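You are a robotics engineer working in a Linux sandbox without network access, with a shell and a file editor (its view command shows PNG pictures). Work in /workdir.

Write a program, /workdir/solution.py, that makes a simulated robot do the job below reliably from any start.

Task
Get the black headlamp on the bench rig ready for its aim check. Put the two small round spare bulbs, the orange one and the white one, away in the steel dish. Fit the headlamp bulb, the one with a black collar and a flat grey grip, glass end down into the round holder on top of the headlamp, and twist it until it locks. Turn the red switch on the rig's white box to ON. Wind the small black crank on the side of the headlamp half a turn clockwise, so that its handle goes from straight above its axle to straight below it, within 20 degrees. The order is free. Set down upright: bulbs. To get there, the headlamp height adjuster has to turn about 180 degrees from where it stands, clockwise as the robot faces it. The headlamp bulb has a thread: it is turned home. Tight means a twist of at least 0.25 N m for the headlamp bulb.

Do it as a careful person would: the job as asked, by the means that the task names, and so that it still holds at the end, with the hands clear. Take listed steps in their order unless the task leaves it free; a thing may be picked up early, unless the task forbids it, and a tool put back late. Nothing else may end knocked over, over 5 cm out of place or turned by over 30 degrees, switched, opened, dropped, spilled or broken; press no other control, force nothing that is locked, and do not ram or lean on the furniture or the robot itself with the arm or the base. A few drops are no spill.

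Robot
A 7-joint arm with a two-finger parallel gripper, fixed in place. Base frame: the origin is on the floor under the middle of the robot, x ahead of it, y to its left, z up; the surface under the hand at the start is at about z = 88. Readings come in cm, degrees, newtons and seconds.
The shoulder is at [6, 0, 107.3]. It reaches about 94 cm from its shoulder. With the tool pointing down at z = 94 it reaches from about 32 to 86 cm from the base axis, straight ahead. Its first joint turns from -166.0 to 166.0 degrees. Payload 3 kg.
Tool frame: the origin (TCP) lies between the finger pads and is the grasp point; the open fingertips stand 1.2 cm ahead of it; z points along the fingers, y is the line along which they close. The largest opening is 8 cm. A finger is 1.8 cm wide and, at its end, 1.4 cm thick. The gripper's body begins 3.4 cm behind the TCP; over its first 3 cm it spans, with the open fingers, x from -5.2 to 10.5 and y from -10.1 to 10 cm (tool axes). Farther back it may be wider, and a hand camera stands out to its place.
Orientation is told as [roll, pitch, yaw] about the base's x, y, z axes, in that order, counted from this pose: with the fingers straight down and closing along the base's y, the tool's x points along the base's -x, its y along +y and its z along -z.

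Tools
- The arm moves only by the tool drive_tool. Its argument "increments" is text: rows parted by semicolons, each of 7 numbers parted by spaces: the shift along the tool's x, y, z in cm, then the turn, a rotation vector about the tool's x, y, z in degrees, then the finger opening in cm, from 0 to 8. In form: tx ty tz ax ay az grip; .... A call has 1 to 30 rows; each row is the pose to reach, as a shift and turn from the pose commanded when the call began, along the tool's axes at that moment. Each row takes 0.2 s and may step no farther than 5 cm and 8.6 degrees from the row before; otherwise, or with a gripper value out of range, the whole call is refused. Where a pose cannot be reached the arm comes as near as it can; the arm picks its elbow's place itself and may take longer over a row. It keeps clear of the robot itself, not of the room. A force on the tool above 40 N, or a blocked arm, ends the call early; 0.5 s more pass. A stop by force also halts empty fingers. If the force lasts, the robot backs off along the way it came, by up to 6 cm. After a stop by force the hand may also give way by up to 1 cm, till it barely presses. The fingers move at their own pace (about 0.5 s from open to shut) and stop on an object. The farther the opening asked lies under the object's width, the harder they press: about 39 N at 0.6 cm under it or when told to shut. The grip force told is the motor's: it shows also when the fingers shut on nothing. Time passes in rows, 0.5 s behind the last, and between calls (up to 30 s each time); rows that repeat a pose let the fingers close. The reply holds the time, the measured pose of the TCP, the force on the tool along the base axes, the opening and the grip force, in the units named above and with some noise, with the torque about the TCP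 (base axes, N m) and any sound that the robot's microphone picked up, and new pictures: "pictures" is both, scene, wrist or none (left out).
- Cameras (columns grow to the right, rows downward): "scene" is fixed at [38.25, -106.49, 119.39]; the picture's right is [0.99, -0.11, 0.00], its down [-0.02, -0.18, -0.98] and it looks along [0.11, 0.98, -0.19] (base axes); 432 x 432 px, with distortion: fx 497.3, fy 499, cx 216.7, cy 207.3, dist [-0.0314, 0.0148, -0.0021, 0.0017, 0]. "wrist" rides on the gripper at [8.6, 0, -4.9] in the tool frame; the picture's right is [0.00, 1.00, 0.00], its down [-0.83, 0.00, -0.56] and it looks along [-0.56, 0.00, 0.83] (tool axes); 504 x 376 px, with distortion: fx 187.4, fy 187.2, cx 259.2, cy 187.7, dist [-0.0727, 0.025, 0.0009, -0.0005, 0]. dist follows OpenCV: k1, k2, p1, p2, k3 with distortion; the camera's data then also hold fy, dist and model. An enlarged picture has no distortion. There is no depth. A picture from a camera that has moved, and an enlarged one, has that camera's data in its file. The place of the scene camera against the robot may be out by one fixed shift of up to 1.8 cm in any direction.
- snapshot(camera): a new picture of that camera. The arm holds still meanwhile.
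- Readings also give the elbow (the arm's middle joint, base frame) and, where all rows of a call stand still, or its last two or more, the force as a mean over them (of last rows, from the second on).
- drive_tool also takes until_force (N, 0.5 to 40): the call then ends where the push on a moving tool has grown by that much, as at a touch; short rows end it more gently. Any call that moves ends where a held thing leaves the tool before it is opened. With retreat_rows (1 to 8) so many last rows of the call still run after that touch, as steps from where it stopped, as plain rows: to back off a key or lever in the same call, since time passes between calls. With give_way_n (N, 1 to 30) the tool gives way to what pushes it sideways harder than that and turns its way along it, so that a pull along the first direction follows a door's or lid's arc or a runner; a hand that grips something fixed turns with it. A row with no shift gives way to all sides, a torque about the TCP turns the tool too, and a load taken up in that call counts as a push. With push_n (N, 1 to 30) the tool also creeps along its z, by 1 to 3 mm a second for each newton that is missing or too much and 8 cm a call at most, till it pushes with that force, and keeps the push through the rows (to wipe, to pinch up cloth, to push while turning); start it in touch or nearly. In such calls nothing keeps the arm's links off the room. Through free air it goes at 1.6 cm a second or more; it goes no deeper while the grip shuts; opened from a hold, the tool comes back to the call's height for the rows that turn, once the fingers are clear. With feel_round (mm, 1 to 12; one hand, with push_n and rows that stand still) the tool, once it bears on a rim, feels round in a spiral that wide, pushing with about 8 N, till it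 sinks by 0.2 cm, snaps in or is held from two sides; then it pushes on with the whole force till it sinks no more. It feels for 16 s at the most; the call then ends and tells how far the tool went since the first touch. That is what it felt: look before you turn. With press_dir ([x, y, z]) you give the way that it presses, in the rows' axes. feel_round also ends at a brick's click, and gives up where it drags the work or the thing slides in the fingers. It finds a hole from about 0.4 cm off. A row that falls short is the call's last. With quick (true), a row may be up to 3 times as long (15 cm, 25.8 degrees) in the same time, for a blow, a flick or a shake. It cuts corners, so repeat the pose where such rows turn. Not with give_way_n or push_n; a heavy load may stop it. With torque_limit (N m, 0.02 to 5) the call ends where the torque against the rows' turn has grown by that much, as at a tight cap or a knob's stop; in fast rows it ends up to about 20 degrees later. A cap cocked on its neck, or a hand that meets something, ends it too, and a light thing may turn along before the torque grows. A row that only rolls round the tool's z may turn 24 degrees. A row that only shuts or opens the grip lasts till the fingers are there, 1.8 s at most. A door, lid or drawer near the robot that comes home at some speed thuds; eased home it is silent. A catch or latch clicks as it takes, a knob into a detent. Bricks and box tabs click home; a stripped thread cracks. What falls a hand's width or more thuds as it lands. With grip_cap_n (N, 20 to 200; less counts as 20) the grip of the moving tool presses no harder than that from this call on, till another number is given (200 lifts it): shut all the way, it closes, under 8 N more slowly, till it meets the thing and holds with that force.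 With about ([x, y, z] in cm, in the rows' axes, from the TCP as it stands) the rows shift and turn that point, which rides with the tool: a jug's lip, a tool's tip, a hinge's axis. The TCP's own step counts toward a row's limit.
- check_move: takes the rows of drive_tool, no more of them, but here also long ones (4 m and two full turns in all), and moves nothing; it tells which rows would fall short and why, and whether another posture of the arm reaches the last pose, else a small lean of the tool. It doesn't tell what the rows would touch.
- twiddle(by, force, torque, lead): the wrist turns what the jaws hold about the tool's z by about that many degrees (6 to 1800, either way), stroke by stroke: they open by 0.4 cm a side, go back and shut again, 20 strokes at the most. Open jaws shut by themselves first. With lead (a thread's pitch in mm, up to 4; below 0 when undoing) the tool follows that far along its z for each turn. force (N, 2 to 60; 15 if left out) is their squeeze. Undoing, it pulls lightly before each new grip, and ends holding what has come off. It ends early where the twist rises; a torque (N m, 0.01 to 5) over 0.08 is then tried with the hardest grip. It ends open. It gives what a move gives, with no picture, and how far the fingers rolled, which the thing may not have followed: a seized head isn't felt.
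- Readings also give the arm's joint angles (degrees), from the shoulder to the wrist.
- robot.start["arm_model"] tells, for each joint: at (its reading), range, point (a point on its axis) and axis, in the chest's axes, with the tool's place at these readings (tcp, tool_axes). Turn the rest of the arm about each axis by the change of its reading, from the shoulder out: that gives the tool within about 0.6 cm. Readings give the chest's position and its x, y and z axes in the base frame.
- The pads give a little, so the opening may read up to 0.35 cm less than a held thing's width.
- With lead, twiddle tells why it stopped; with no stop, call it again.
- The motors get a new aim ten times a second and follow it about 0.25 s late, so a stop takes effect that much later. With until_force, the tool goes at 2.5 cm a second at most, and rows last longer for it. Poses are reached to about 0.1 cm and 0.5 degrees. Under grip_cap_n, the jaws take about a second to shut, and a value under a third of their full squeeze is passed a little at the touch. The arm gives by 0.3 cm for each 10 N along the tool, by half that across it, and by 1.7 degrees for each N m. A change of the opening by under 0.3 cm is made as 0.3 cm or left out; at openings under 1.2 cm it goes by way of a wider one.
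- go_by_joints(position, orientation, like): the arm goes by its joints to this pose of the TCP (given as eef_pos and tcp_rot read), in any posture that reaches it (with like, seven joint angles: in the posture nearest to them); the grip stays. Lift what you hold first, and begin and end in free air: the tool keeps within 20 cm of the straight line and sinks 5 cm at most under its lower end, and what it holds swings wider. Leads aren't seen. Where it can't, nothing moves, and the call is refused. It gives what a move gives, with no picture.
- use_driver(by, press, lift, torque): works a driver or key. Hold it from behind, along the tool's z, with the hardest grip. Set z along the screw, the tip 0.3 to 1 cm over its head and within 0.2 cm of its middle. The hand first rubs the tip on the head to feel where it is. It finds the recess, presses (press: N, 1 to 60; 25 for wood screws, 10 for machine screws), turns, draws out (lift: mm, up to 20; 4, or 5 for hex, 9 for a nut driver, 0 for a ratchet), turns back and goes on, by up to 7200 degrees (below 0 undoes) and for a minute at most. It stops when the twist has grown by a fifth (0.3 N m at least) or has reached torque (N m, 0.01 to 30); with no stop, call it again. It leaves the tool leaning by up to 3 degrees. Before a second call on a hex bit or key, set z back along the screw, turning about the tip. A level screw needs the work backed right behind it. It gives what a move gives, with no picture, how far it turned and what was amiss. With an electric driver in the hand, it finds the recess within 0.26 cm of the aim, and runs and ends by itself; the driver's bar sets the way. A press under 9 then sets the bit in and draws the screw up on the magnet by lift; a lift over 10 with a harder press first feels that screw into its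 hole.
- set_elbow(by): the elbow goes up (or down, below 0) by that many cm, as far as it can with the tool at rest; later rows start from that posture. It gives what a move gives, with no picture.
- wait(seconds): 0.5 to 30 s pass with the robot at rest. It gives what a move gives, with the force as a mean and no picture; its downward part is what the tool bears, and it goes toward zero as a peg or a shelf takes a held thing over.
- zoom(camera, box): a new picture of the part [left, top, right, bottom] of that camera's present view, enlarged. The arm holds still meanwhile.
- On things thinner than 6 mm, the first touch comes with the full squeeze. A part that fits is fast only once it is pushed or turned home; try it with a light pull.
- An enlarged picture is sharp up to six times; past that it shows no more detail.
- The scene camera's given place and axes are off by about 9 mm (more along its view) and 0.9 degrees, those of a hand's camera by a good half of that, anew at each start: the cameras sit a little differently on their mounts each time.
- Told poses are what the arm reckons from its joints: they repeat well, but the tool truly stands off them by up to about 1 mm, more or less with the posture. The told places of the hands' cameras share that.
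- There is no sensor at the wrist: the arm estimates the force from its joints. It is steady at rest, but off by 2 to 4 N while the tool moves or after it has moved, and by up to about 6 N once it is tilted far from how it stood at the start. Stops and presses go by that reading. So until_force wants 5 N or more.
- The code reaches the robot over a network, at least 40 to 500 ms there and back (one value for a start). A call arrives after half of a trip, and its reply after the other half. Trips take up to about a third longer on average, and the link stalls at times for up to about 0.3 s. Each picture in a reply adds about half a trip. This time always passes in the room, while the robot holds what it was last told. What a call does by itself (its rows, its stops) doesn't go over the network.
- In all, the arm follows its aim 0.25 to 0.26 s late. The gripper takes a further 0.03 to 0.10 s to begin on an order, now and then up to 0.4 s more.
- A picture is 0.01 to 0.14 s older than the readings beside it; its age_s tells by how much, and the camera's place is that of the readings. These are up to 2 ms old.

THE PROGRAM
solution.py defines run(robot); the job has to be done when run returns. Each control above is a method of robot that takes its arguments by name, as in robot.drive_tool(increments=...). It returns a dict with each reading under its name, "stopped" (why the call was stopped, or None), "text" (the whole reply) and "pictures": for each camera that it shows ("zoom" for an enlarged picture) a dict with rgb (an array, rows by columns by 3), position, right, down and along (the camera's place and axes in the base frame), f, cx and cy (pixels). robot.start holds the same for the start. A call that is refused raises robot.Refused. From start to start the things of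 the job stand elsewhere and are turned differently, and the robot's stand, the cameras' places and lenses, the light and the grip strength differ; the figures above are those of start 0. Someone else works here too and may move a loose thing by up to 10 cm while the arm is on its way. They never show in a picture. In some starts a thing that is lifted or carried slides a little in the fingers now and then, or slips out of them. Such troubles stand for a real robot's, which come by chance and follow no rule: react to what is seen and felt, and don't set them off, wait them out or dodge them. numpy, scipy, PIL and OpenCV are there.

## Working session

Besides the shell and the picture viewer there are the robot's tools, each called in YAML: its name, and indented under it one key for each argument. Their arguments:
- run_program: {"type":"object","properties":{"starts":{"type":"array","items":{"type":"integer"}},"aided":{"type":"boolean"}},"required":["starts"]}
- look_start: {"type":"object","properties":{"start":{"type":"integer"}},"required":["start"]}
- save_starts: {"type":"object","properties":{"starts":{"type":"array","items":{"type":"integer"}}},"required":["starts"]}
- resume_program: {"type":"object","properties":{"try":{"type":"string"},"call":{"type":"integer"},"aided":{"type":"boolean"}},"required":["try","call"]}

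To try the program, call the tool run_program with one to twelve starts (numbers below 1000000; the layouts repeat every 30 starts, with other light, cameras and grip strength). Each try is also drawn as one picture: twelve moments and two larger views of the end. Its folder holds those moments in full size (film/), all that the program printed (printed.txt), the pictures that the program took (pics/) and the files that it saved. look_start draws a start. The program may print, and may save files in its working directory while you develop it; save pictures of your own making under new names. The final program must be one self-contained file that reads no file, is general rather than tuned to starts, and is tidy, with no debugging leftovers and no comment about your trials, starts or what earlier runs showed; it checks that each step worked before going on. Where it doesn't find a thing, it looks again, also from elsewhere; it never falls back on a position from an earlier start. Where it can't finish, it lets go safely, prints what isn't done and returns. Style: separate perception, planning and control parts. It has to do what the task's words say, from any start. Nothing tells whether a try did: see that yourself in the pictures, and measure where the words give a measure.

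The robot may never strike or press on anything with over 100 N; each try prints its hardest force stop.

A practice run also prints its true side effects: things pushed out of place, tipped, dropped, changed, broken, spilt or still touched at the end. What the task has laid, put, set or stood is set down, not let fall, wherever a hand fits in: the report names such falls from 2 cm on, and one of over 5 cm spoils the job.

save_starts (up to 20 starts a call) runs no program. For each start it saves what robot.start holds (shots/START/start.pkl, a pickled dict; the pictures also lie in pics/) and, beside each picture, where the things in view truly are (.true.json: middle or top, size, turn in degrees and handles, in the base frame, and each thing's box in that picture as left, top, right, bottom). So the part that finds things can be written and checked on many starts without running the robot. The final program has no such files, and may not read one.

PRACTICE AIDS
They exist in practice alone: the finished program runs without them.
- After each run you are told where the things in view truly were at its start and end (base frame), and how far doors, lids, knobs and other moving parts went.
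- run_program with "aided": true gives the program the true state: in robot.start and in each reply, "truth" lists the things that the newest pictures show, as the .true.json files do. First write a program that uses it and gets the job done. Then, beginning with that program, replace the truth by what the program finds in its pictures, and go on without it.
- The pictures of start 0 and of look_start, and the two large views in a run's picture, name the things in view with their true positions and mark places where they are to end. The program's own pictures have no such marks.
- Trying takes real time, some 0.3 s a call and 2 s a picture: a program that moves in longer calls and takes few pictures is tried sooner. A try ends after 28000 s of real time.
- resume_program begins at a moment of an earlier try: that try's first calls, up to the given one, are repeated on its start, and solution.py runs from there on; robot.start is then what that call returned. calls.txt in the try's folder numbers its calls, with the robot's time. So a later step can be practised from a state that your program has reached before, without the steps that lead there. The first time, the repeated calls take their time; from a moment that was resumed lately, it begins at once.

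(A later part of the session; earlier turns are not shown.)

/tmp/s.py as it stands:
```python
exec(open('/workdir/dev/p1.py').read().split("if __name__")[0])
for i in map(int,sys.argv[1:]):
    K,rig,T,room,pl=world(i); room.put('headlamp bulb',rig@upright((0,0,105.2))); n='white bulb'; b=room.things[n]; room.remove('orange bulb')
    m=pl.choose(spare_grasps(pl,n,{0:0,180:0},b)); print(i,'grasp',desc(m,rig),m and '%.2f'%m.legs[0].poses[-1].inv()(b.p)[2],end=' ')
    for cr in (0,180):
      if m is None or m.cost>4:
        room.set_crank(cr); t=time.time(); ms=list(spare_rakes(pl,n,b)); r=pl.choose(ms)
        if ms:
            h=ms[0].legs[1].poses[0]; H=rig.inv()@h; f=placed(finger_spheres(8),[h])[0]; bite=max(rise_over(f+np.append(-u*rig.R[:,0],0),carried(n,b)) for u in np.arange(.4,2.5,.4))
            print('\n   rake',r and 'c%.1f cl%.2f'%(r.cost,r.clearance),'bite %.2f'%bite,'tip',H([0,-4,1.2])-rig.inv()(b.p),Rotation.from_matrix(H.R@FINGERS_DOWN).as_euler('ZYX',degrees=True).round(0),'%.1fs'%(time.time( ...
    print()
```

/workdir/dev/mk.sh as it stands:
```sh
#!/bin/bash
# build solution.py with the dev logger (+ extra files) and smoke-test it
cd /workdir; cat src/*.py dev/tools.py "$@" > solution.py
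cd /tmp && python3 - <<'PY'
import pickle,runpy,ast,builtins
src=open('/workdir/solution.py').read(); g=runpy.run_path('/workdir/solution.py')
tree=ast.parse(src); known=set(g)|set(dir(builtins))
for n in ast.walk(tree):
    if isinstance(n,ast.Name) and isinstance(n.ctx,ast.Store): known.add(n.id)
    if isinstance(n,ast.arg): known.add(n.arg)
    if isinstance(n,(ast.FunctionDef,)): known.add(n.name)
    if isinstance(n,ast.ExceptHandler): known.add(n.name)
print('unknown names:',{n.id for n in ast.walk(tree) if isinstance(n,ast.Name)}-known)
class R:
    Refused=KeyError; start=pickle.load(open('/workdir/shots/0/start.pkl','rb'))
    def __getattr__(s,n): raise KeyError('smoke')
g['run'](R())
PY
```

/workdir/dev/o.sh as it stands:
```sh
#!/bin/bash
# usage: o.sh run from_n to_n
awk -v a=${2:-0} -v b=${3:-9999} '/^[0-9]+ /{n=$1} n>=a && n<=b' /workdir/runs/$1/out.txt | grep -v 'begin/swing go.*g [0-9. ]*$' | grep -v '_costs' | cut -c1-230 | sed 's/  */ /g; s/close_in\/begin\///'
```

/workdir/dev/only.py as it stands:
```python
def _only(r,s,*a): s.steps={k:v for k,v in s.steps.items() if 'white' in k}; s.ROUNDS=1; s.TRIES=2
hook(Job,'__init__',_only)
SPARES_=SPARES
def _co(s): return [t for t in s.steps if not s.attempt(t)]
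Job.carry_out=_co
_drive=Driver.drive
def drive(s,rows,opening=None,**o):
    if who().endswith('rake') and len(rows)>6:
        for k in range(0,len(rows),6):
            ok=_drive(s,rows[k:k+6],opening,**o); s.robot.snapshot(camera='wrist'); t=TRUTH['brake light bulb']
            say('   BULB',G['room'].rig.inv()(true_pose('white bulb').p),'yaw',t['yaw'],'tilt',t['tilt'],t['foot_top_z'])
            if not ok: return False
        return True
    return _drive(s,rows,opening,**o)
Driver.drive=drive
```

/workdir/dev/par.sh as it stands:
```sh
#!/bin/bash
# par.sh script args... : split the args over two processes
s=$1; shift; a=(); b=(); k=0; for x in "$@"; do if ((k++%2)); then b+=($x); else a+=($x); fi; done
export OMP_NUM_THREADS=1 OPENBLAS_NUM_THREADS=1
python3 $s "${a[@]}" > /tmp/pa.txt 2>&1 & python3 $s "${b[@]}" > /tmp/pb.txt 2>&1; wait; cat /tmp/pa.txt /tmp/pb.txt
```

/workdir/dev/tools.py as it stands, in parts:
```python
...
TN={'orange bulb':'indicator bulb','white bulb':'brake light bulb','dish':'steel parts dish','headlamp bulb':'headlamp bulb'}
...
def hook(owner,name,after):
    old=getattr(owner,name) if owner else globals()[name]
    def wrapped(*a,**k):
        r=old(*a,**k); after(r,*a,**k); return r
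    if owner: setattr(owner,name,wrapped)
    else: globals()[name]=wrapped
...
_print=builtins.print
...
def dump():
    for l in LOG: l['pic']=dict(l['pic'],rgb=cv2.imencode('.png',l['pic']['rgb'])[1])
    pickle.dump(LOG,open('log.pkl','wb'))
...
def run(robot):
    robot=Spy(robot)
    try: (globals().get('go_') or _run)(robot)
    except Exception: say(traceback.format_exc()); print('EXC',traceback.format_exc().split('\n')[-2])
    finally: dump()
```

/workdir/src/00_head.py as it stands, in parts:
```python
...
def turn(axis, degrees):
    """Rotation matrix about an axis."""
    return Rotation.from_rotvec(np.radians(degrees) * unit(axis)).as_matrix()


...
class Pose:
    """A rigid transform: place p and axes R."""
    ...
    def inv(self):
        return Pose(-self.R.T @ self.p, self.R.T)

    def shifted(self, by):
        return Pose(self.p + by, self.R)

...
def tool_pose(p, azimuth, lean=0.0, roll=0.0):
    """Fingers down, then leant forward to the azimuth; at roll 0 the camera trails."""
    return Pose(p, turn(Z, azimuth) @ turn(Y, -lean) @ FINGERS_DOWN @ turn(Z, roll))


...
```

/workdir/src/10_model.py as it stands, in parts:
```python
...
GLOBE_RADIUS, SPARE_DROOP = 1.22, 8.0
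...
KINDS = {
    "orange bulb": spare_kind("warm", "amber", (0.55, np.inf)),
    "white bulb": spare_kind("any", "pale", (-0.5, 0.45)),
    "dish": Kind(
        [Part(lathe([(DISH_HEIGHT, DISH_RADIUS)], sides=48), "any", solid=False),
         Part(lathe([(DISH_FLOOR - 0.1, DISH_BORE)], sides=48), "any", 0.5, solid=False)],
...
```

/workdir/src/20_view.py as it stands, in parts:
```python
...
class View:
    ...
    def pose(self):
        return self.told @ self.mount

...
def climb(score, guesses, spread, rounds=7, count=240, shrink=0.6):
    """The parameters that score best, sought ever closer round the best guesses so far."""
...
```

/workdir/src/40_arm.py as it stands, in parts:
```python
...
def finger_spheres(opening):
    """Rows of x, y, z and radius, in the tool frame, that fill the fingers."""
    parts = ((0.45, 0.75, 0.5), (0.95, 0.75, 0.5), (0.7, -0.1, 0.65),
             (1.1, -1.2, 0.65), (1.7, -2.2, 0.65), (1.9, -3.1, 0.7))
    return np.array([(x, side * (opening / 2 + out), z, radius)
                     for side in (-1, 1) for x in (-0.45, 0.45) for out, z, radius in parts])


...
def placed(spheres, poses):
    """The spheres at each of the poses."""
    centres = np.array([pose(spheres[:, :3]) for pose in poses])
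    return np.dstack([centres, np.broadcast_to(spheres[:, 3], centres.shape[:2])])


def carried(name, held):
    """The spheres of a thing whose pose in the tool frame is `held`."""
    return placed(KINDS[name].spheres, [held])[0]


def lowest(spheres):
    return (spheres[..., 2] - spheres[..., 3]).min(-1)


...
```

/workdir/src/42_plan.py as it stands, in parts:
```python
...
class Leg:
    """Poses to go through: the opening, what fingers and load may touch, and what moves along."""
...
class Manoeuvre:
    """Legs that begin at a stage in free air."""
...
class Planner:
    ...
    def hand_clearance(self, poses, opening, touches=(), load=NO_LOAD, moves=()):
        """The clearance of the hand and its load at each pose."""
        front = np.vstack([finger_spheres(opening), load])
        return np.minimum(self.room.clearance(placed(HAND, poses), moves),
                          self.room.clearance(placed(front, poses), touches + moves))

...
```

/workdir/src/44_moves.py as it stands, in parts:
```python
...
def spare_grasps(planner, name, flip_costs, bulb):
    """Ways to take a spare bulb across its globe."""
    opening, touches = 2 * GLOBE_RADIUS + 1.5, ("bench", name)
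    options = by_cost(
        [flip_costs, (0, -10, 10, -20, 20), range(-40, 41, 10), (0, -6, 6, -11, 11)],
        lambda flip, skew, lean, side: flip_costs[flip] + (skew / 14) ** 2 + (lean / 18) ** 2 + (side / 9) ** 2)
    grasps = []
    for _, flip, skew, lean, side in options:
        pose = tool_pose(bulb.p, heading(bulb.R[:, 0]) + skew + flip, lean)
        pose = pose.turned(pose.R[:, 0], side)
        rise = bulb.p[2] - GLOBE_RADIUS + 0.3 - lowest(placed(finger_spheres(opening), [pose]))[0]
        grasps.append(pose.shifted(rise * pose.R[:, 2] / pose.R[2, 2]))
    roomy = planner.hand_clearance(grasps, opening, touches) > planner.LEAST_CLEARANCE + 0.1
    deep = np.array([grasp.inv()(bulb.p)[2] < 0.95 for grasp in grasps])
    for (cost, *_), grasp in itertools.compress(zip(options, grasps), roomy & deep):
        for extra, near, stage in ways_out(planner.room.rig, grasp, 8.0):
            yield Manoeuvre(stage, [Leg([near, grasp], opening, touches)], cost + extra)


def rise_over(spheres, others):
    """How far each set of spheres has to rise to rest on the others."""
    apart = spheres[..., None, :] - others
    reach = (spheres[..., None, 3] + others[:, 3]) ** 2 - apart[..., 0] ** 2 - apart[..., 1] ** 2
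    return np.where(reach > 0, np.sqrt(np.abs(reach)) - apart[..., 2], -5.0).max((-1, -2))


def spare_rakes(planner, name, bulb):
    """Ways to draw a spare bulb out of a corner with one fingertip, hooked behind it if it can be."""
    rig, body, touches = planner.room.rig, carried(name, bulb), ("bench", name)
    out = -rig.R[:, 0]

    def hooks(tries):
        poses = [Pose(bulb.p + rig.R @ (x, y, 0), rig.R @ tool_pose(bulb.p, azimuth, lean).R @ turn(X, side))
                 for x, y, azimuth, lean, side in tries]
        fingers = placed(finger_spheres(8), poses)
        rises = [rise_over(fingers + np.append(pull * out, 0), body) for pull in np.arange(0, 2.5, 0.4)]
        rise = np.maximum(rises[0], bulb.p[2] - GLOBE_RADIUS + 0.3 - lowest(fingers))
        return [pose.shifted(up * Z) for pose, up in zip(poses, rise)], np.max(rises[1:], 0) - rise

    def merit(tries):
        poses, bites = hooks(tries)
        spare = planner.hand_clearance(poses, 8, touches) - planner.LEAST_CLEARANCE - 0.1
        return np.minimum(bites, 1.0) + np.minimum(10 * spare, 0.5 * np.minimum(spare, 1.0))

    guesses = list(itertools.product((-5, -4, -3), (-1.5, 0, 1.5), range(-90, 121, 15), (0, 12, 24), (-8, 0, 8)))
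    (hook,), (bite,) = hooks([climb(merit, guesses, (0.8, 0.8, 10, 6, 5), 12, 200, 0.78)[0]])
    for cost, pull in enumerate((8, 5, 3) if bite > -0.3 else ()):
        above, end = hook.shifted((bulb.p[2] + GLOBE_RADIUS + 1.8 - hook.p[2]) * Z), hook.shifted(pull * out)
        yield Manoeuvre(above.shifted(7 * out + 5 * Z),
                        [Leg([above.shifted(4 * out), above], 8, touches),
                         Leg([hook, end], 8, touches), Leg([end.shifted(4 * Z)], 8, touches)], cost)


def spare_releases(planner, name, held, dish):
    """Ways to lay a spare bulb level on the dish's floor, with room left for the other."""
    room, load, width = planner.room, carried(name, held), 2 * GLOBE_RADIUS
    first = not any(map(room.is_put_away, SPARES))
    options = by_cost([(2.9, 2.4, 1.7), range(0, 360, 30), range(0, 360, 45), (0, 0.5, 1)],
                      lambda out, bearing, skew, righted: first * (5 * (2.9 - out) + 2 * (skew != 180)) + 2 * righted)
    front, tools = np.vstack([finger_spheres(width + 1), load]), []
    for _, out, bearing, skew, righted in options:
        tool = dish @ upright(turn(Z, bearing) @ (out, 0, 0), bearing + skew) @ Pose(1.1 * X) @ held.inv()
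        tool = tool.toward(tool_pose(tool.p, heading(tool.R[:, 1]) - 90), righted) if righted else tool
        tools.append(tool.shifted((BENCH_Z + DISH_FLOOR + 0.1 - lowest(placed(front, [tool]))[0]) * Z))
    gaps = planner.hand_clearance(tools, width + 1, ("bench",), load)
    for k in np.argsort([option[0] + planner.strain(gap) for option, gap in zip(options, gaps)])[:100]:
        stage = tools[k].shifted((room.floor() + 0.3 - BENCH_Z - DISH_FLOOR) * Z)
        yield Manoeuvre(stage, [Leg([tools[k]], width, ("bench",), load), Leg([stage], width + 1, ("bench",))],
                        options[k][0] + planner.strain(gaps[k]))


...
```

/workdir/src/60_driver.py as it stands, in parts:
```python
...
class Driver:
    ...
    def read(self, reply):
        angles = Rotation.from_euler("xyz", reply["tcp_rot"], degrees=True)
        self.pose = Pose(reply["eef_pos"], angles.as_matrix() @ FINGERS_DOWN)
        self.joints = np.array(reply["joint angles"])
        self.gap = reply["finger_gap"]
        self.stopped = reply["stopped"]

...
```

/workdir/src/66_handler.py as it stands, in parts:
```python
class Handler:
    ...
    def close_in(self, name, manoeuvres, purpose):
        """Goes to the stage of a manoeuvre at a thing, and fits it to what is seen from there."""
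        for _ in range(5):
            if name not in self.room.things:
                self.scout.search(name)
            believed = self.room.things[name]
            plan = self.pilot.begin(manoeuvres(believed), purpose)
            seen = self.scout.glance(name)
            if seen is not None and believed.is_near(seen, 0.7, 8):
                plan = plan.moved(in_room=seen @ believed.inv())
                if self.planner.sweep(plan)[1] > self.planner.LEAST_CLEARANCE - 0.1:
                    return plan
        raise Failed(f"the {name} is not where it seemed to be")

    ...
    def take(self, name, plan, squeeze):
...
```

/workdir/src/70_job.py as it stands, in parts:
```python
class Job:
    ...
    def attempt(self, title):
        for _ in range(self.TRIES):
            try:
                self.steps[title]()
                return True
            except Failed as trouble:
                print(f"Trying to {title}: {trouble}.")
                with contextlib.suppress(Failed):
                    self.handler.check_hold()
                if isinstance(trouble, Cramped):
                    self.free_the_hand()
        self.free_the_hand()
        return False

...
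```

run_program:
  starts: [25]
  aided: true

```text
start 25: the program ran to its end; ended at 264 s after 151 calls; force stops 0; side effects: none; picture: runs/017_start25/film.png
truly, at the start (base frame, cm): indicator bulb middle [21.6, 33.7, 89.2], turned 139.0 degrees; steel parts dish middle [67.5, 0.6, 90.1], turned -42.0 degrees; brake light bulb middle [50.0, 54.9, 89.2], turned -36.0 degrees; headlamp bulb holder middle [65.1, 50.9, 106.4], turned 135.0 degrees; headlamp rig switch middle [78.3, 16.0, 96.0], turned to 0.0 degrees (shut 0.0, open 90.0); headlamp height adjuster middle [54.2, 38.6, 101.3], turned to -0.0 degrees (shut 0.0, open 360.0); belt tension knob middle [26.7, 60.6, 106.0], turned to -0.0 degrees (shut 0.0, open 90.0); alternator load dial middle [33.4, 53.9, 97.0], turned to 0.0 degrees (shut 0.0, open 120.0); alternator rig switch middle [26.7, 60.6, 97.0], turned to 0.0 degrees (shut 0.0, open 90.0); rig alternator pulley middle [20.5, 78.5, 99.5], turned to 0.0 degrees (shut 0.0, open 360.0); alternator side of the belt middle [16.3, 82.0, 102.6], turned to -0.0 degrees (shut 0.0, open 13.0)
truly, at the end (base frame, cm): indicator bulb middle [21.6, 33.7, 89.2], turned 139.0 degrees; steel parts dish middle [67.5, 0.6, 90.1], turned -42.0 degrees; brake light bulb middle [40.6, 51.1, 89.2], turned -124.0 degrees; headlamp bulb holder middle [65.1, 50.9, 106.4], turned 135.0 degrees; headlamp rig switch middle [78.3, 16.0, 96.0], turned to 0.0 degrees (shut 0.0, open 90.0); headlamp height adjuster middle [54.2, 38.6, 101.3], turned to -0.0 degrees (shut 0.0, open 360.0); alternator load dial middle [33.4, 53.9, 97.0], turned to 0.0 degrees (shut 0.0, open 120.0); belt tension knob middle [26.7, 60.6, 106.0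], turned to -0.0 degrees (shut 0.0, open 90.0); alternator rig switch middle [26.7, 60.6, 97.0], turned to 0.0 degrees (shut 0.0, open 90.0); headlamp bulb middle [46.0, 24.7, 91.1], turned -45.0 degrees; headlamp reflector middle [69.8, 42.3, 99.0], turned to -0.0 degrees (shut 0.0, open 360.0); rig alternator pulley middle [20.5, 78.5, 99.5], turned to 0.0 degrees (shut 0.0, open 360.0); idler pulley middle [39.4, 31.3, 67.1], turned -41.0 degrees; bulb drawer middle [18.5, 56.7, 68.7], slid to 0.0 (shut 0.0, open 40.0); large ball bearing middle [47.3, 23.8, 66.8], turned -43.0 degrees
truly, parts that move: headlamp rig switch turns from 0 (shut) to 90 (open) degrees: 0 at the start, 0 to 0 on the way, 0 at the end; headlamp height adjuster turns from 0 (shut) to 360 (open) degrees: -0 at the start, -0 to -0 on the way, -0 at the end; belt tension knob turns from 0 (shut) to 90 (open) degrees: -0 at the start, -0 to -0 on the way, -0 at the end; alternator load dial turns from 0 (shut) to 120 (open) degrees: 0 at the start, 0 to 0 on the way, 0 at the end; alternator rig switch turns from 0 (shut) to 90 (open) degrees: 0 at the start, 0 to 0 on the way, 0 at the end; rig alternator pulley turns from 0 (shut) to 360 (open) degrees: 0 at the start, 0 to 0 on the way, 0 at the end; alternator side of the belt turns from 0 (shut) to 13 (open) degrees: -0 at the start, -0 to -0 on the way, -0 at the end; headlamp reflector turns from 0 (shut) to 360 (open) degrees: -0 at the start, -0 to -0 on the way, -0 at the end
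Trying to put the white bulb away: the white bulb stays in its corner.
Trying to put the white bulb away: the white bulb stays in its corner.
Not done: put the white bulb away.
```

```bash
cd /workdir && dev/o.sh 017_start25 34 400 | grep -vE 'recognise|set_fingers|JOINTS' | sed 's/put_away\/pick_spare\///; s/T \[[^]]*\]//' | cut -c1-150 | head -70
```

```text
34 59s set_up/close_up/go/begin/swing/swing go [ -7.99 -10. 118.06] az45 l20 F [ 1. -1. 1.]  g 8.0 0.0
36 61s set_up/close_up/go/begin/swing/swing go [-13.27 -22.73 114.48] az24 l29 F [ 2. -1. 0.]  g 8.0 0.1
37 63s set_up/close_up/go/begin/swing/swing go [-24.02 -34.05 110. ] az-0 l35 F [ 2. -2. 1.]  g 8.0 0.0
38 65s set_up/close_up/go/begin/swing/swing go [-24.02 -34.03 104.02] az0 l35 F [ 2. -2. 1.]  g 8.0 0.1
 measure_rig [0.71, 0.65] 
 RIG err [-0.09 0.04 0. ] -0.21
 NOTE orange bulb [-43.02 19.68 89.22] 95 err [0.14 0.05 0. ] 1 tilt 0
 NOTE white bulb [-7.37 12.33 89.22] -73 err [-0.09 0.23 0. ] 8 tilt 0
 NOTE dish [-33.53 -37.42 88. ] -45 err [-0.05 0.09 0. ] 42 tilt 0
 NOTE headlamp bulb [-31.96 -5.2 88. ] 91 err [-0.03 -0.06 0. ] 1 tilt 0
 plan ['close_in', 'begin'] None
 plan ['close_in', 'begin'] c6.2 cl0.4
40 76s _co/swing/swing go [-20.06 -15.79 110.84] az26 l34 F [ 1. -1. 1.]  g 8.0 0.1
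41 78s _co/swing/swing go [-22.72 1.21 112.89] az53 l26 F [-1. -1. -0.]  g 8.0 0.0
42 80s _co/swing/swing go [-29.19 12.97 108.58] az77 l11 F [ 2. -1. 1.]  g 8.0 0.1
43 82s _co/swing/swing go [-23.61 11.91 104.12] az78 l9 F [ 0. -1. 1.]  g 8.0 0.0
44 84s _co/swing/swing go [-17.89 13.02 97.22] az77 l11 F [ 1. -1. 0.]  g 8.0 0.1
 NOTE white bulb [-7.63 12.23 89.22] -79 err [-0.03 -0.03 0. ] 2 tilt 0
 plan ['close_in', 'begin'] c6.1 cl0.4
46 87s _co/swing/swing go [-18.09 12.87 97.22] az79 l10 F [ 0. -1. 0.]  g 8.0 0.1
 NOTE white bulb [-7.61 12.23 89.22] -79 err [-0.02 -0.02 0. ] 2 tilt 0
49 94s _co/rake/reach dr [-11.07 12.88 92.25] az79 l10 F [ 0. -1. 0.]  g 8.0 0.1
50 96s _co/rake dr [-11.1 12.88 91.14] az79 l10 F [ 1. -1. 1.]  g 8.0 0.1
 BULB [-7.59 12.21 89.22] yaw -36.0 tilt 0 [88.0, 90.5]
52 99s _co/rake dr [-11.03 12.95 90.69] az79 l11 F [ 1. -0. 5.]  g 8.0 0.1
 BULB [-7.87 12.35 89.22] yaw -36.0 tilt 1 [88.0, 90.5]
54 102s _co/rake dr [-12.86 12.96 90.44] az79 l11 F [ 0. -1. 0.]  g 8.0 0.1
 BULB [-9.71 12.69 89.22] yaw -39.0 tilt 0 [88.0, 90.5]
56 105s _co/rake dr [-14.63 12.89 90.44] az79 l10 F [ 2. -0. 2.]  g 8.0 0.2
 BULB [-11.36 13.03 89.22] yaw -47.0 tilt 0 [88.0, 90.5]
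58 108s _co/rake dr [-16.43 12.87 90.49] az79 l11 F [ 1. -1. 2.]  g 8.0 0.2
 BULB [-13. 13.48 89.22] yaw -58.0 tilt 0 [88.0, 90.5]
60 111s _co/rake dr [-18.18 12.93 90.58] az79 l11 F [ 1. -0. 1.]  g 8.0 0.0
 BULB [-13.46 14. 89.22] yaw -63.0 tilt 0 [88.0, 90.5]
62 114s _co/rake dr [-19.09 12.9 90.63] az79 l11 F [ 1. -0. 0.]  g 8.0 0.0
 BULB [-13.46 14. 89.22] yaw -63.0 tilt 0 [88.0, 90.5]
64 116s _co/rake dr [-19.11 12.9 94.56] az79 l10 F [ 1. -1. 1.]  g 8.0 0.0
65 118s _co/search/go/begin/swing/swing go [-23.04 11.07 96.72] az53 l9 F [0. 0. 0.]  g 8.0 0.0
66 120s _co/search/go/begin/swing/swing go [-27.25 10.77 102.24] az26 l9 F [ 1. -0. 2.]  g 8.0 0.1
67 121s _co/search/go/begin/swing/swing go [-32.28 12.28 108.26] az-0 l0 F [ 0. -1. 0.]  g 8.0 0.1
68 123s _co/search/go/begin/swing/swing go [-27.99 12.22 104.01] az0 l0 F [0. 0. 1.]  g 8.0 0.1
 NOTE white bulb [-13.42 13.96 89.22] -107 err [0.02 0.05 0. ] 1 tilt 0
 plan ['close_in', 'begin'] None
 plan ['close_in', 'begin'] c1.3 cl1.1
72 129s _co/swing/swing go [-25.34 12.22 100.36] az51 l3 F [ 1. -0. 1.]  g 8.0 0.0
73 132s _co/swing/swing go [-23.17 12.42 97.2 ] az101 l7 F [ 0. -1. 0.]  g 8.0 0.0
 NOTE white bulb [-13.58 13.95 89.22] -107 err [ 0.08 -0.1 0. ] 1 tilt 0
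76 139s _co/rake/reach dr [-16.33 12.37 92.26] az101 l7 F [ 0. -1. 1.]  g 8.0 0.0
77 141s _co/rake dr [-16.3 12.35 91.14] az101 l7 F [0. 0. 1.]  g 8.0 0.1
 BULB [-13.46 14. 89.22] yaw -63.0 tilt 0 [88.0, 90.5]
79 144s _co/rake dr [-16.29 12.36 90. ] az101 l7 F [ 0. -1. 1.]  g 8.0 0.0
 BULB [-13.76 14. 89.22] yaw -64.0 tilt 0 [88.0, 90.5]
81 147s _co/rake dr [-18.07 12.39 89.96] az101 l7 F [ 1. -0. 1.]  g 8.0 0.2
 BULB [-15.41 14.53 89.22] yaw -76.0 tilt 0 [88.0, 90.5]
83 150s _co/rake dr [-19.88 12.39 89.98] az101 l7 F [ 1. -0. 1.]  g 8.0 0.1
 BULB [-16.63 15.13 89.22] yaw -90.0 tilt 0 [88.0, 90.5]
85 153s _co/rake dr [-21.66 12.36 89.93] az101 l7 F [1. 0. 1.]  g 8.0 0.0
 BULB [-16.78 15.43 89.22] yaw -96.0 tilt 0 [88.0, 90.5]
87 156s _co/rake dr [-23.46 12.35 89.91] az101 l7 F [ 0. -1. 2.]  g 8.0 0.1
 BULB [-16.88 15.54 89.22] yaw -98.0 tilt 0 [88.0, 90.5]
89 158s _co/rake dr [-24.38 12.37 89.9 ] az101 l7 F [ 1. -0. 2.]  g 8.0 0.0
 BULB [-16.88 15.54 89.22] yaw -98.0 tilt 0 [88.0, 90.5]
91 161s _co/rake dr [-24.39 12.38 93.88] az101 l7 F [1. 0. 1.]  g 8.0 0.1
92 163s _co/search/go/begin/swing/swing go [-25.84 12.94 98.48] az51 l3 F [ 0. -1. 0.]  g 8.0 0.1
93 166s _co/search/go/begin/swing/swing go [-28. 13.98 103.99] az-0 l0 F [ 1. -1. 1.]  g 8.0 0.0
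 NOTE white bulb [-16.85 15.62 89.22] -142 err [-0.07 -0.05 0. ] 1 tilt 0
PRINT Trying to put the white bulb away: the white bulb stays in its corner.
 plan ['close_in', 'begin'] None
 plan ['close_in', 'begin'] c0.4 cl1.4
97 173s _co/swing/swing go [-27.19 13.58 100.49] az54 l5 F [1. 0. 2.]  g 8.0 0.0
```

```bash
cd /workdir && python3 - <<'E'
p='src/44_moves.py'; s=open(p).read()
s=s.replace('''        [flip_costs, (0, -10, 10, -20, 20), range(-40, 41, 10), (0, -6, 6, -11, 11)],
        lambda flip, skew, lean, side: flip_costs[flip] + (skew / 14) ** 2''','''        [flip_costs, range(-36, 37, 9), range(-36, 37, 9), range(-12, 13, 4)],
        lambda flip, skew, lean, side: flip_costs[flip] + (skew / 14) ** 2''')
s=s.replace('''        return np.minimum(bites, 1.0) + np.minimum(10 * spare, 0.5 * np.minimum(spare, 1.0))
''','''        tips = np.array([bulb.inv()(pose(4 * Y * np.sign(pose.R[:, 1] @ -out) + Z)) for pose in poses])
        off_middle = np.abs((tips + 1.2 * X) @ bulb.R.T @ rig.R[:, 1])
        askew = np.array([pose.R[:, 1] @ rig.R[:, 1] for pose in poses]) ** 2
        return (np.minimum(bites, 0.8) - 0.25 * off_middle - 0.5 * askew
                + np.minimum(10 * spare, 0.4 * np.minimum(spare, 0.8)))
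''')
s=s.replace("enumerate((8, 5, 3) if","enumerate((12, 8, 5, 3) if")
open(p,'w').write(s)
E
sed -i 's/for cr in (0,180)/for cr in (0,)/; s/,\[round(pl.sweep(x)\[1\],2) for x in ms\]//' /tmp/s.py; timeout 550 dev/par.sh /tmp/s.py 0 1 5 7 8 9 11 16 17 25; dev/mk.sh dev/only.py
```

```text
0 grasp c10.1 cl0.6 l19 a109 0.86 
   rake c1.5 cl1.19 bite 0.81 tip [ 0.89 -1.18  0.38] [96. -5.  5.] 0.9s
5 grasp NONE None 
   rake c0.3 cl1.25 bite 0.83 tip [ 1.03 -1.12  0.1 ] [ 98. -16.  -5.] 0.9s
8 grasp c8.4 cl0.9 l28 a-169 0.92 
   rake c0.0 cl1.88 bite 1.11 tip [2.65 0.48 0.16] [ 93. -21.  -6.] 0.9s
11 grasp c2.0 cl1.1 l12 a96 0.80 
17 grasp c7.9 cl0.6 l8 a105 0.74 
   rake c0.3 cl1.21 bite 1.04 tip [1.51 0.93 0.18] [102.  -8.  -6.] 0.9s
1 grasp NONE None 
   rake c2.5 cl0.75 bite 0.87 tip [1.13 0.51 0.41] [92. -8. -8.] 0.9s
7 grasp NONE None 
   rake c6.0 cl0.42 bite -0.09 tip [-0.85 -1.83  0.29] [ 99. -17.  -7.] 1.0s
9 grasp c2.8 cl1.1 l19 a-22 0.86 
16 grasp c9.3 cl1.2 l27 a-27 0.71 
   rake c0.2 cl1.26 bite 0.90 tip [1.18 1.2  0.72] [ 74. -37.   2.] 0.9s
25 grasp NONE None 
   rake c3.9 cl0.65 bite -0.07 tip [-0.89  1.15  1.03] [ 89.  -7. -11.] 0.9s
unknown names: set()
Nothing is done: drive_tool was refused ('smoke').
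```

```bash
cd /workdir && python3 - <<'E'
p='src/44_moves.py'; s=open(p).read()
s=s.replace("return (np.minimum(bites, 0.8) - 0.25","return (np.interp(bites, (-5, 0.3, 0.8), (-10, 0.6, 0.9)) - 0.25")
open(p,'w').write(s)
E
sed -i 's/s.TRIES=2/s.TRIES=3/' dev/only.py; dev/mk.sh dev/only.py
```

```text
unknown names: set()
Nothing is done: drive_tool was refused ('smoke').
```

run_program:
  starts: [7,25]
  aided: true

```text
start 7: the program ran to its end; ended at 115 s after 71 calls; force stops 0; side effects: none; picture: runs/018_start7/film.png
truly, at the start (base frame, cm): indicator bulb middle [27.4, 31.0, 89.2], turned 95.0 degrees; steel parts dish middle [64.6, 5.0, 90.1], turned -106.0 degrees; brake light bulb middle [49.9, 60.4, 89.2], turned -135.0 degrees; headlamp bulb holder middle [68.6, 54.4, 106.4], turned 135.0 degrees; headlamp rig switch middle [81.8, 19.6, 96.0], turned to 0.0 degrees (shut 0.0, open 90.0); headlamp height adjuster middle [57.7, 42.1, 101.3], turned to -0.0 degrees (shut 0.0, open 360.0); headlamp bulb middle [49.5, 28.3, 91.1], turned -45.0 degrees; alternator load dial middle [36.9, 57.4, 97.0], turned to 0.0 degrees (shut 0.0, open 120.0); belt tension knob middle [30.2, 64.1, 106.0], turned to -0.0 degrees (shut 0.0, open 90.0)
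truly, at the end (base frame, cm): indicator bulb middle [27.4, 31.0, 89.2], turned 95.0 degrees; steel parts dish middle [64.6, 5.0, 90.1], turned -106.0 degrees; brake light bulb middle [49.8, 60.7, 89.2], turned -138.0 degrees; headlamp bulb holder middle [68.6, 54.4, 106.4], turned 135.0 degrees; headlamp rig switch middle [81.8, 19.6, 96.0], turned to 0.0 degrees (shut 0.0, open 90.0); headlamp height adjuster middle [57.7, 42.1, 101.3], turned to -0.0 degrees (shut 0.0, open 360.0); alternator load dial middle [36.9, 57.4, 97.0], turned to 0.0 degrees (shut 0.0, open 120.0); belt tension knob middle [30.2, 64.1, 106.0], turned to -0.0 degrees (shut 0.0, open 90.0); alternator rig switch middle [30.2, 64.1, 97.0], turned to 0.0 degrees (shut 0.0, open 90.0); headlamp bulb middle [49.5, 28.3, 91.1], turned -45.0 degrees; rig alternator pulley middle [24.0, 82.0, 99.5], turned to 0.0 degrees (shut 0.0, open 360.0); headlamp reflector middle [73.3, 45.9, 99.0], turned to -0.0 degrees (shut 0.0, open 360.0); bulb drawer middle [22.0, 60.2, 68.7], slid to 0.0 (shut 0.0, open 40.0)
truly, parts that move: headlamp rig switch turns from 0 (shut) to 90 (open) degrees: 0 at the start, 0 to 0 on the way, 0 at the end; headlamp height adjuster turns from 0 (shut) to 360 (open) degrees: -0 at the start, -0 to -0 on the way, -0 at the end; alternator load dial turns from 0 (shut) to 120 (open) degrees: 0 at the start, 0 to 0 on the way, 0 at the end; belt tension knob turns from 0 (shut) to 90 (open) degrees: -0 at the start, -0 to -0 on the way, -0 at the end; headlamp reflector turns from 0 (shut) to 360 (open) degrees: -0 at the start, -0 to -0 on the way, -0 at the end; battery load tester load 10 s button slides from 0 (shut) to 6 (open) mm: -0 at the start, -0 to -0 on the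 way, -0 at the end; pulley drawer slides from 0 (shut) to 400 (open) mm: 0 at the start, 0 to 0 on the way, 0 at the end; alternator rig switch turns from 0 (shut) to 90 (open) degrees: 0 at the start, 0 to 0 on the way, 0 at the end
Trying to put the white bulb away: the hand has no room to draw the white bulb out.
Trying to put the white bulb away: the hand has no room to draw the white bulb out.
Trying to put the white bulb away: the hand has no room to draw the white bulb out.
Not done: put the white bulb away.

start 25: the program ran to its end; ended at 286 s after 157 calls; force stops 0; side effects: none; picture: runs/018_start25/film.png
truly, at the start (base frame, cm): indicator bulb middle [21.6, 33.7, 89.2], turned 139.0 degrees; steel parts dish middle [67.5, 0.6, 90.1], turned -42.0 degrees; brake light bulb middle [50.0, 54.9, 89.2], turned -36.0 degrees; headlamp bulb holder middle [65.1, 50.9, 106.4], turned 135.0 degrees; headlamp rig switch middle [78.3, 16.0, 96.0], turned to 0.0 degrees (shut 0.0, open 90.0); headlamp height adjuster middle [54.2, 38.6, 101.3], turned to -0.0 degrees (shut 0.0, open 360.0); belt tension knob middle [26.7, 60.6, 106.0], turned to -0.0 degrees (shut 0.0, open 90.0); alternator load dial middle [33.4, 53.9, 97.0], turned to 0.0 degrees (shut 0.0, open 120.0); alternator rig switch middle [26.7, 60.6, 97.0], turned to 0.0 degrees (shut 0.0, open 90.0); rig alternator pulley middle [20.5, 78.5, 99.5], turned to 0.0 degrees (shut 0.0, open 360.0); alternator side of the belt middle [16.3, 82.0, 102.6], turned to -0.0 degrees (shut 0.0, open 13.0)
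truly, at the end (base frame, cm): indicator bulb middle [21.6, 33.7, 89.2], turned 139.0 degrees; steel parts dish middle [67.5, 0.6, 90.1], turned -42.0 degrees; brake light bulb middle [65.0, 2.4, 90.6], turned -25.0 degrees; headlamp bulb holder middle [65.1, 50.9, 106.4], turned 135.0 degrees; headlamp rig switch middle [78.3, 16.0, 96.0], turned to 0.0 degrees (shut 0.0, open 90.0); headlamp height adjuster middle [54.2, 38.6, 101.3], turned to -0.0 degrees (shut 0.0, open 360.0); battery load tester red lead middle [85.7, -13.0, 88.5]; battery load tester load 10 s button middle [99.1, -4.1, 98.0], slid to -0.0 (shut 0.0, open 0.6); headlamp bulb middle [46.0, 24.7, 91.1], turned -45.0 degrees; headlamp reflector middle [69.8, 42.3, 99.0], turned to -0.0 degrees (shut 0.0, open 360.0); pulley drawer middle [55.3, 19.9, 68.7], slid to 0.0 (shut 0.0, open 40.0)
truly, parts that move: headlamp rig switch turns from 0 (shut) to 90 (open) degrees: 0 at the start, 0 to 0 on the way, 0 at the end; headlamp height adjuster turns from 0 (shut) to 360 (open) degrees: -0 at the start, -0 to -0 on the way, -0 at the end; belt tension knob turns from 0 (shut) to 90 (open) degrees: -0 at the start, -0 to -0 on the way, -0 at the end; alternator load dial turns from 0 (shut) to 120 (open) degrees: 0 at the start, 0 to 0 on the way, 0 at the end; alternator rig switch turns from 0 (shut) to 90 (open) degrees: 0 at the start, 0 to 0 on the way, 0 at the end; rig alternator pulley turns from 0 (shut) to 360 (open) degrees: 0 at the start, 0 to 0 on the way, 0 at the end; alternator side of the belt turns from 0 (shut) to 13 (open) degrees: -0 at the start, -0 to -0 on the way, -0 at the end; headlamp reflector turns from 0 (shut) to 360 (open) degrees: -0 at the start, -0 to -0 on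 the way, -0 at the end
Trying to put the white bulb away: the white bulb stays in its corner.
The headlamp is ready for its aim check.
```

```bash
cd /workdir && for r in 018_start7 018_start25; do echo $r; dev/o.sh $r 39 400 | grep -vE 'recognise|set_fingers|JOINTS|swing go|NOTE (orange|dish|head)' | sed 's/put_away\/pick_spare\///; s/T \[[^]]*\]//; s/ g 8.0.*//; s/\[88.0, 90.5\]//' | cut -c1-130 | awk '/BULB/{printf "%s\n",$0; next} /rake dr/{printf "%s ",$0; next} {print}' | head -48; done
```

```text
018_start7
 NOTE white bulb [-10.36 17.3 89.22] -178 err [-0. -0.08 0. ] 1 tilt 0
45 81s _co/rake/reach dr [-14.99 14.85 92.25] az96 l18 F [-1. 1. -1.] 
46 83s _co/rake dr [-15.01 14.87 91.15] az96 l18 F [0. 1. 0.]   BULB [-10.36 17.22 89.22] yaw -135.0 tilt 0 
48 85s _co/rake dr [-14.98 14.8 90.19] az96 l18 F [-1. 1. -0.]   BULB [-10.15 17.59 89.22] yaw -136.0 tilt 0 
50 88s _co/rake dr [-16.84 14.88 90.17] az96 l18 F [ 0. 1. -0.]   BULB [-10.22 17.56 89.22] yaw -138.0 tilt 0 
52 90s _co/rake dr [-18.46 14.8 90.23] az96 l18 F [-0. 2. 0.]   BULB [-10.22 17.56 89.22] yaw -138.0 tilt 0 
54 93s _co/rake dr [-20.26 14.91 90.15] az96 l18 F [ 0. 2. -1.]   BULB [-10.22 17.56 89.22] yaw -138.0 tilt 0 
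56 96s _co/rake dr [-22.06 14.91 90.2 ] az96 l18 F [ 1. 2. -0.]   BULB [-10.22 17.56 89.22] yaw -138.0 tilt 0 
58 98s _co/rake dr [-23.78 14.92 90.16] az96 l18 F [ 1. 1. -1.]   BULB [-10.22 17.56 89.22] yaw -138.0 tilt 0 
60 101s _co/rake dr [-25.6 14.95 90.16] az96 l18 F [-0. 1. -0.]   BULB [-10.22 17.56 89.22] yaw -138.0 tilt 0 
62 103s _co/rake dr [-27.05 14.91 90.14] az96 l18 F [ 0. 2. -0.]   BULB [-10.22 17.56 89.22] yaw -138.0 tilt 0 
64 105s _co/rake dr [-27.06 15.06 94.16] az96 l18 F [-2. 1. -2.]   NOTE white bulb [-10.11 17.73 89.22] 178 err [-0.1 -0.17 0. ] 0 tilt 0
 plan ['close_in', 'begin'] None
 plan ['close_in', 'begin'] None
PRINT Trying to put the white bulb away: the hand has no room to draw the white bulb out.
 plan ['close_in', 'begin'] None
 plan ['close_in', 'begin'] None
PRINT Trying to put the white bulb away: the hand has no room to draw the white bulb out.
 plan ['close_in', 'begin'] None
 plan ['close_in', 'begin'] None
PRINT Trying to put the white bulb away: the hand has no room to draw the white bulb out.
PRINT Not done: put the white bulb away.
018_start25
 NOTE white bulb [-7.59 12.23 89.22] -79 err [-0.03 0.02 0. ] 2 tilt 0
 plan ['close_in', 'begin'] c5.4 cl0.5
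 NOTE white bulb [-7.59 12.23 89.22] -79 err [-0.03 0.02 0. ] 2 tilt 0
49 98s _co/rake/reach dr [-12.55 13.51 92.2 ] az86 l11 F [ 1. -1. 1.] 
50 101s _co/rake dr [-12.51 13.57 91.16] az86 l11 F [ 2. -2. 1.]   BULB [-7.6 12.2 89.22] yaw -36.0 tilt 0 
52 103s _co/rake dr [-12.49 13.51 91.08] az86 l11 F [ 1. -0. 4.]   BULB [-7.58 12.21 89.22] yaw -35.0 tilt 2 [88.0, 90.6]
54 106s _co/rake dr [-14.26 13.46 90.99] az86 l11 F [ 1. -0. 3.]   BULB [-8.46 12.28 88.62] yaw -33.0 tilt 43 [87.4, 91.1]
56 109s _co/rake dr [-16.02 13.53 90.87] az86 l11 F [ 1. -1. 2.]   BULB [-8.58 12.43 88.62] yaw -32.0 tilt 59 [87.4, 91.0]
58 112s _co/rake dr [-17.8 13.52 90.92] az86 l11 F [ 0. -2. 0.]   BULB [-8.58 12.43 88.62] yaw -32.0 tilt 59 [87.4, 91.0]
60 115s _co/rake dr [-19.48 13.47 90.91] az86 l11 F [ 2. -1. 2.]   BULB [-8.58 12.43 88.62] yaw -32.0 tilt 59 [87.4, 91.0]
62 118s _co/rake dr [-21.3 13.47 90.89] az86 l11 F [1. 0. 0.]   BULB [-8.58 12.43 88.62] yaw -32.0 tilt 59 [87.4, 91.0]
64 121s _co/rake dr [-23.08 13.37 90.95] az86 l11 F [ 0. -0. 1.]   BULB [-8.58 12.43 88.62] yaw -32.0 tilt 59 [87.4, 91.0]
66 124s _co/rake dr [-24.47 13.39 90.96] az86 l11 F [1. 0. 1.]   BULB [-8.58 12.43 88.62] yaw -32.0 tilt 59 [87.4, 91.0]
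68 126s _co/rake dr [-24.49 13.39 95.01] az86 l11 F [ 1. -1. 1.]   NOTE white bulb [-8.48 12.42 89.22] -82 err [0.03 0.1 0.6 ] -5 tilt 59
 plan ['close_in', 'begin'] None
 plan ['close_in', 'begin'] c6.5 cl0.4
 NOTE white bulb [-8.65 12.42 89.22] -83 err [-0.01 -0.06 0.6 ] -6 tilt 59
81 151s _co/rake/reach dr [-11.53 13.33 92.24] az78 l9 F [ 1. -1. 0.] 
82 154s _co/rake dr [-11.57 13.27 91.13] az78 l9 F [0. 0. 1.]   BULB [-8.58 12.43 88.62] yaw -32.0 tilt 59 [87.4, 91.0]
84 156s _co/rake dr [-11.64 13.3 90.19] az78 l9 F [1. 0. 1.]   BULB [-8.79 12.5 88.62] yaw -32.0 tilt 59 [87.4, 91.0]
86 159s _co/rake dr [-13.28 13.28 90.23] az78 l9 F [ 1. -1. -0.]   BULB [-10.36 13.02 88.62] yaw -46.0 tilt 59 [87.4, 91.0]
88 162s _co/rake dr [-15.07 13.32 90.17] az78 l9 F [ 2. -0. 0.]   BULB [-12.12 13.55 88.62] yaw -59.0 tilt 59 [87.4, 91.0]
90 165s _co/rake dr [-16.87 13.38 90.12] az78 l9 F [ 1. -1. 0.]   BULB [-13.65 14.2 88.62] yaw -72.0 tilt 59 [87.4, 91.0]
92 168s _co/rake dr [-18.61 13.41 90.17] az78 l9 F [ 1. -0. 1.]   BULB [-13.95 14.72 88.62] yaw -81.0 tilt 59 [87.4, 91.0]
94 171s _co/rake dr [-20.35 13.43 90.16] az78 l9 F [ 1. -1. 1.]   BULB [-13.95 14.72 88.62] yaw -81.0 tilt 59 [87.4, 91.0]
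96 174s _co/rake dr [-22.09 13.55 90.13] az78 l9 F [ 0. -1. 1.]   BULB [-13.95 14.72 88.62] yaw -81.0 tilt 59 [87.4, 91.0]
98 177s _co/rake dr [-23.54 13.51 90.13] az78 l9 F [ 1. -0. 3.]   BULB [-13.95 14.72 88.62] yaw -81.0 tilt 59 [87.4, 91.0]
100 179s _co/rake dr [-23.56 13.49 94.14] az78 l9 F [ 1. -2. 1.]   NOTE white bulb [-13.92 14.72 89.22] -133 err [-0.01 0.02 0.6 ] -8 tilt 59
 plan ['close_in', 'begin'] None
 plan ['close_in', 'begin'] c3.7 cl0.7
 NOTE white bulb [-14.02 14.74 89.22] -133 err [ 0.03 -0.07 0.6 ] -8 tilt 59
113 205s _co/rake/reach dr [-16.71 14.34 92.24] az104 l18 F [0. 0. 1.] 
114 207s _co/rake dr [-16.69 14.31 91.06] az104 l18 F [-0. -1. 1.]   BULB [-13.95 14.72 88.62] yaw -81.0 tilt 59 [87.4, 91.0]
116 210s _co/rake dr [-16.7 14.3 90.31] az104 l18 F [-0. -0. 1.]   BULB [-14.25 14.73 88.62] yaw -82.0 tilt 59 [87.4, 91.0]
118 213s _co/rake dr [-18.41 14.32 90.29] az104 l18 F [ 2. -0. 2.]   BULB [-15.96 14.74 88.62] yaw -83.0 tilt 59 [87.4, 91.0]
120 216s _co/rake dr [-20.15 14.36 90.3 ] az104 l18 F [ 2. -0. 4.]   BULB [-17.78 14.84 88.62] yaw -86.0 tilt 59 [87.4, 91.0]
122 219s _co/rake dr [-22. 14.34 90.3 ] az104 l18 F [ 0. -1. 1.]   BULB [-19.65 15. 88.62] yaw -88.0 tilt 59 [87.4, 91.0]
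124 222s _co/rake dr [-23.71 14.34 90.23] az104 l18 F [1. 0. 2.]   BULB [-21.4 15.19 88.62] yaw -87.0 tilt 59 [87.4, 91.0]
126 225s _co/rake dr [-25.43 14.36 90.27] az104 l18 F [ 1. -1. 1.]   BULB [-23.1 15.19 88.62] yaw -87.0 tilt 59 [87.4, 91.0]
128 228s _co/rake dr [-27.21 14.4 90.26] az104 l18 F [ 1. -1. 2.]   BULB [-24.94 15.32 88.62] yaw -87.0 tilt 59 [87.4, 91.0]
130 230s _co/rake dr [-28.67 14.34 90.19] az104 l18 F [ 1. -0. 1.]   BULB [-26.43 15.39 88.62] yaw -87.0 tilt 59 [87.4, 91.0]
132 233s _co/rake dr [-28.75 14.38 94.25] az104 l18 F [ 1. -0. 0.]   NOTE white bulb [-26.46 15.41 89.22] -139 err [ 0. -0.04 0.6 ] -7 tilt 59
PRINT Trying to put the white bulb away: the white bulb stays in its corner.
 plan ['close_in', 'begin'] c1.2 cl1.5
 NOTE white bulb [-26.5 15.48 89.22] -139 err [-0.02 -0.12 0.6 ] -7 tilt 59
140 251s _co/take/reach dr [-26.51 15.5 89.56] az41 l0 F [0. 0. 2.]  g 3.99 0.1
142 256s _co/take/back_out dr [-26.53 15.46 96.54] az41 l0 F [ 0. 1. -0.]  g 2.35 21.4
 plan ['close_in', 'begin'] c2.3 cl1.0
```

```bash
cd /workdir && python3 - <<'E'
p='src/44_moves.py'; s=open(p).read()
i=s.index('def spare_rakes'); j=s.index('def spare_releases')
s=s[:i]+'''def spare_rakes(planner, name, bulb):
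    """Ways to draw a spare bulb out of a corner, with a fingertip of the open hand hooked behind it.

    The bite is how far the fingertip reaches down behind the bulb; with too little, the bulb rolls.
    """
    rig, body, touches = planner.room.rig, carried(name, bulb), ("bench", name)
    out, across = -rig.R[:, 0], rig.R[:, 1]

    def hooks(tries):
        poses = [rig @ tool_pose(rig.inv()(bulb.p) + (x, y, 0), azimuth, lean) @ Pose(R=turn(X, side))
                 for x, y, azimuth, lean, side in tries]
        fingers = placed(finger_spheres(8), poses)
        rises = [rise_over(fingers + np.append(pull * out, 0), body) for pull in np.arange(0, 2.5, 0.4)]
        rise = np.maximum(rises[0], bulb.p[2] - GLOBE_RADIUS + 0.3 - lowest(fingers))
        return [pose.shifted(up * Z) for pose, up in zip(poses, rise)], np.max(rises[1:], 0) - rise

    def merit(tries):
        poses, bites = hooks(tries)
        spare = planner.hand_clearance(poses, 8, touches) - planner.LEAST_CLEARANCE - 0.1
        tips = np.array([pose(Z - 4 * np.sign(pose.R[:, 1] @ out) * Y) for pose in poses])
        off_middle = np.abs((tips - bulb(-1.2 * X)) @ across)
        askew = np.array([pose.R[:, 1] @ across for pose in poses]) ** 2
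        return (np.interp(bites, (-5, 0.32, 0.8), (-25, 0.6, 0.9)) - 0.25 * off_middle - 0.5 * askew
                + np.minimum(10 * spare, 0.4 * np.minimum(spare, 0.8)))

    guesses = list(itertools.product((-5, -4, -3), (-1.5, 0, 1.5), range(-90, 121, 15), (0, 12, 24), (-8, 0, 8)))
    (hook,), (bite,) = hooks([climb(merit, guesses, (0.8, 0.8, 10, 6, 5), 14, 240, 0.8)[0]])
    for cost, pull in enumerate((12, 8, 5, 3) if bite > 0.2 else ()):
        above, end = hook.shifted((bulb.p[2] + GLOBE_RADIUS + 1.8 - hook.p[2]) * Z), hook.shifted(pull * out)
        yield Manoeuvre(above.shifted(7 * out + 5 * Z),
                        [Leg([above.shifted(4 * out), above], 8, touches),
                         Leg([hook, end], 8, touches), Leg([end.shifted(4 * Z)], 8, touches)], cost)


'''+s[j:]
open(p,'w').write(s)
p='src/70_job.py'; s=open(p).read()
s=s.replace('''        for _ in range(self.TRIES):
            try:
                return handler.take(name''','''        for _ in range(5):
            try:
                return handler.take(name''')
open(p,'w').write(s)
p='dev/tools.py'; s=open(p).read()
s=s.replace("""    finally: dump()""","""    finally:
        dump()
        if TRUTH: _print('tilts',{n[0]:TRUTH[TN[n]]['tilt'] for n in KINDS if TN[n] in TRUTH})""")
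open(p,'w').write(s)
E
timeout 550 dev/par.sh /tmp/s.py 1 5 25 7; dev/mk.sh
```

```text
1 grasp NONE None 
   rake c2.5 cl0.75 bite 0.87 tip [1.09 0.53 0.41] [92. -8. -8.] 1.1s
25 grasp NONE None 
   rake c6.5 cl0.40 bite 0.37 tip [0.79 0.07 0.79] [ 78.  -4. -10.] 1.2s
5 grasp NONE None 
   rake c0.3 cl1.23 bite 0.84 tip [ 1.08 -1.1   0.08] [ 98. -24.  -5.] 1.1s
7 grasp NONE None 
unknown names: set()
Nothing is done: drive_tool was refused ('smoke').
```

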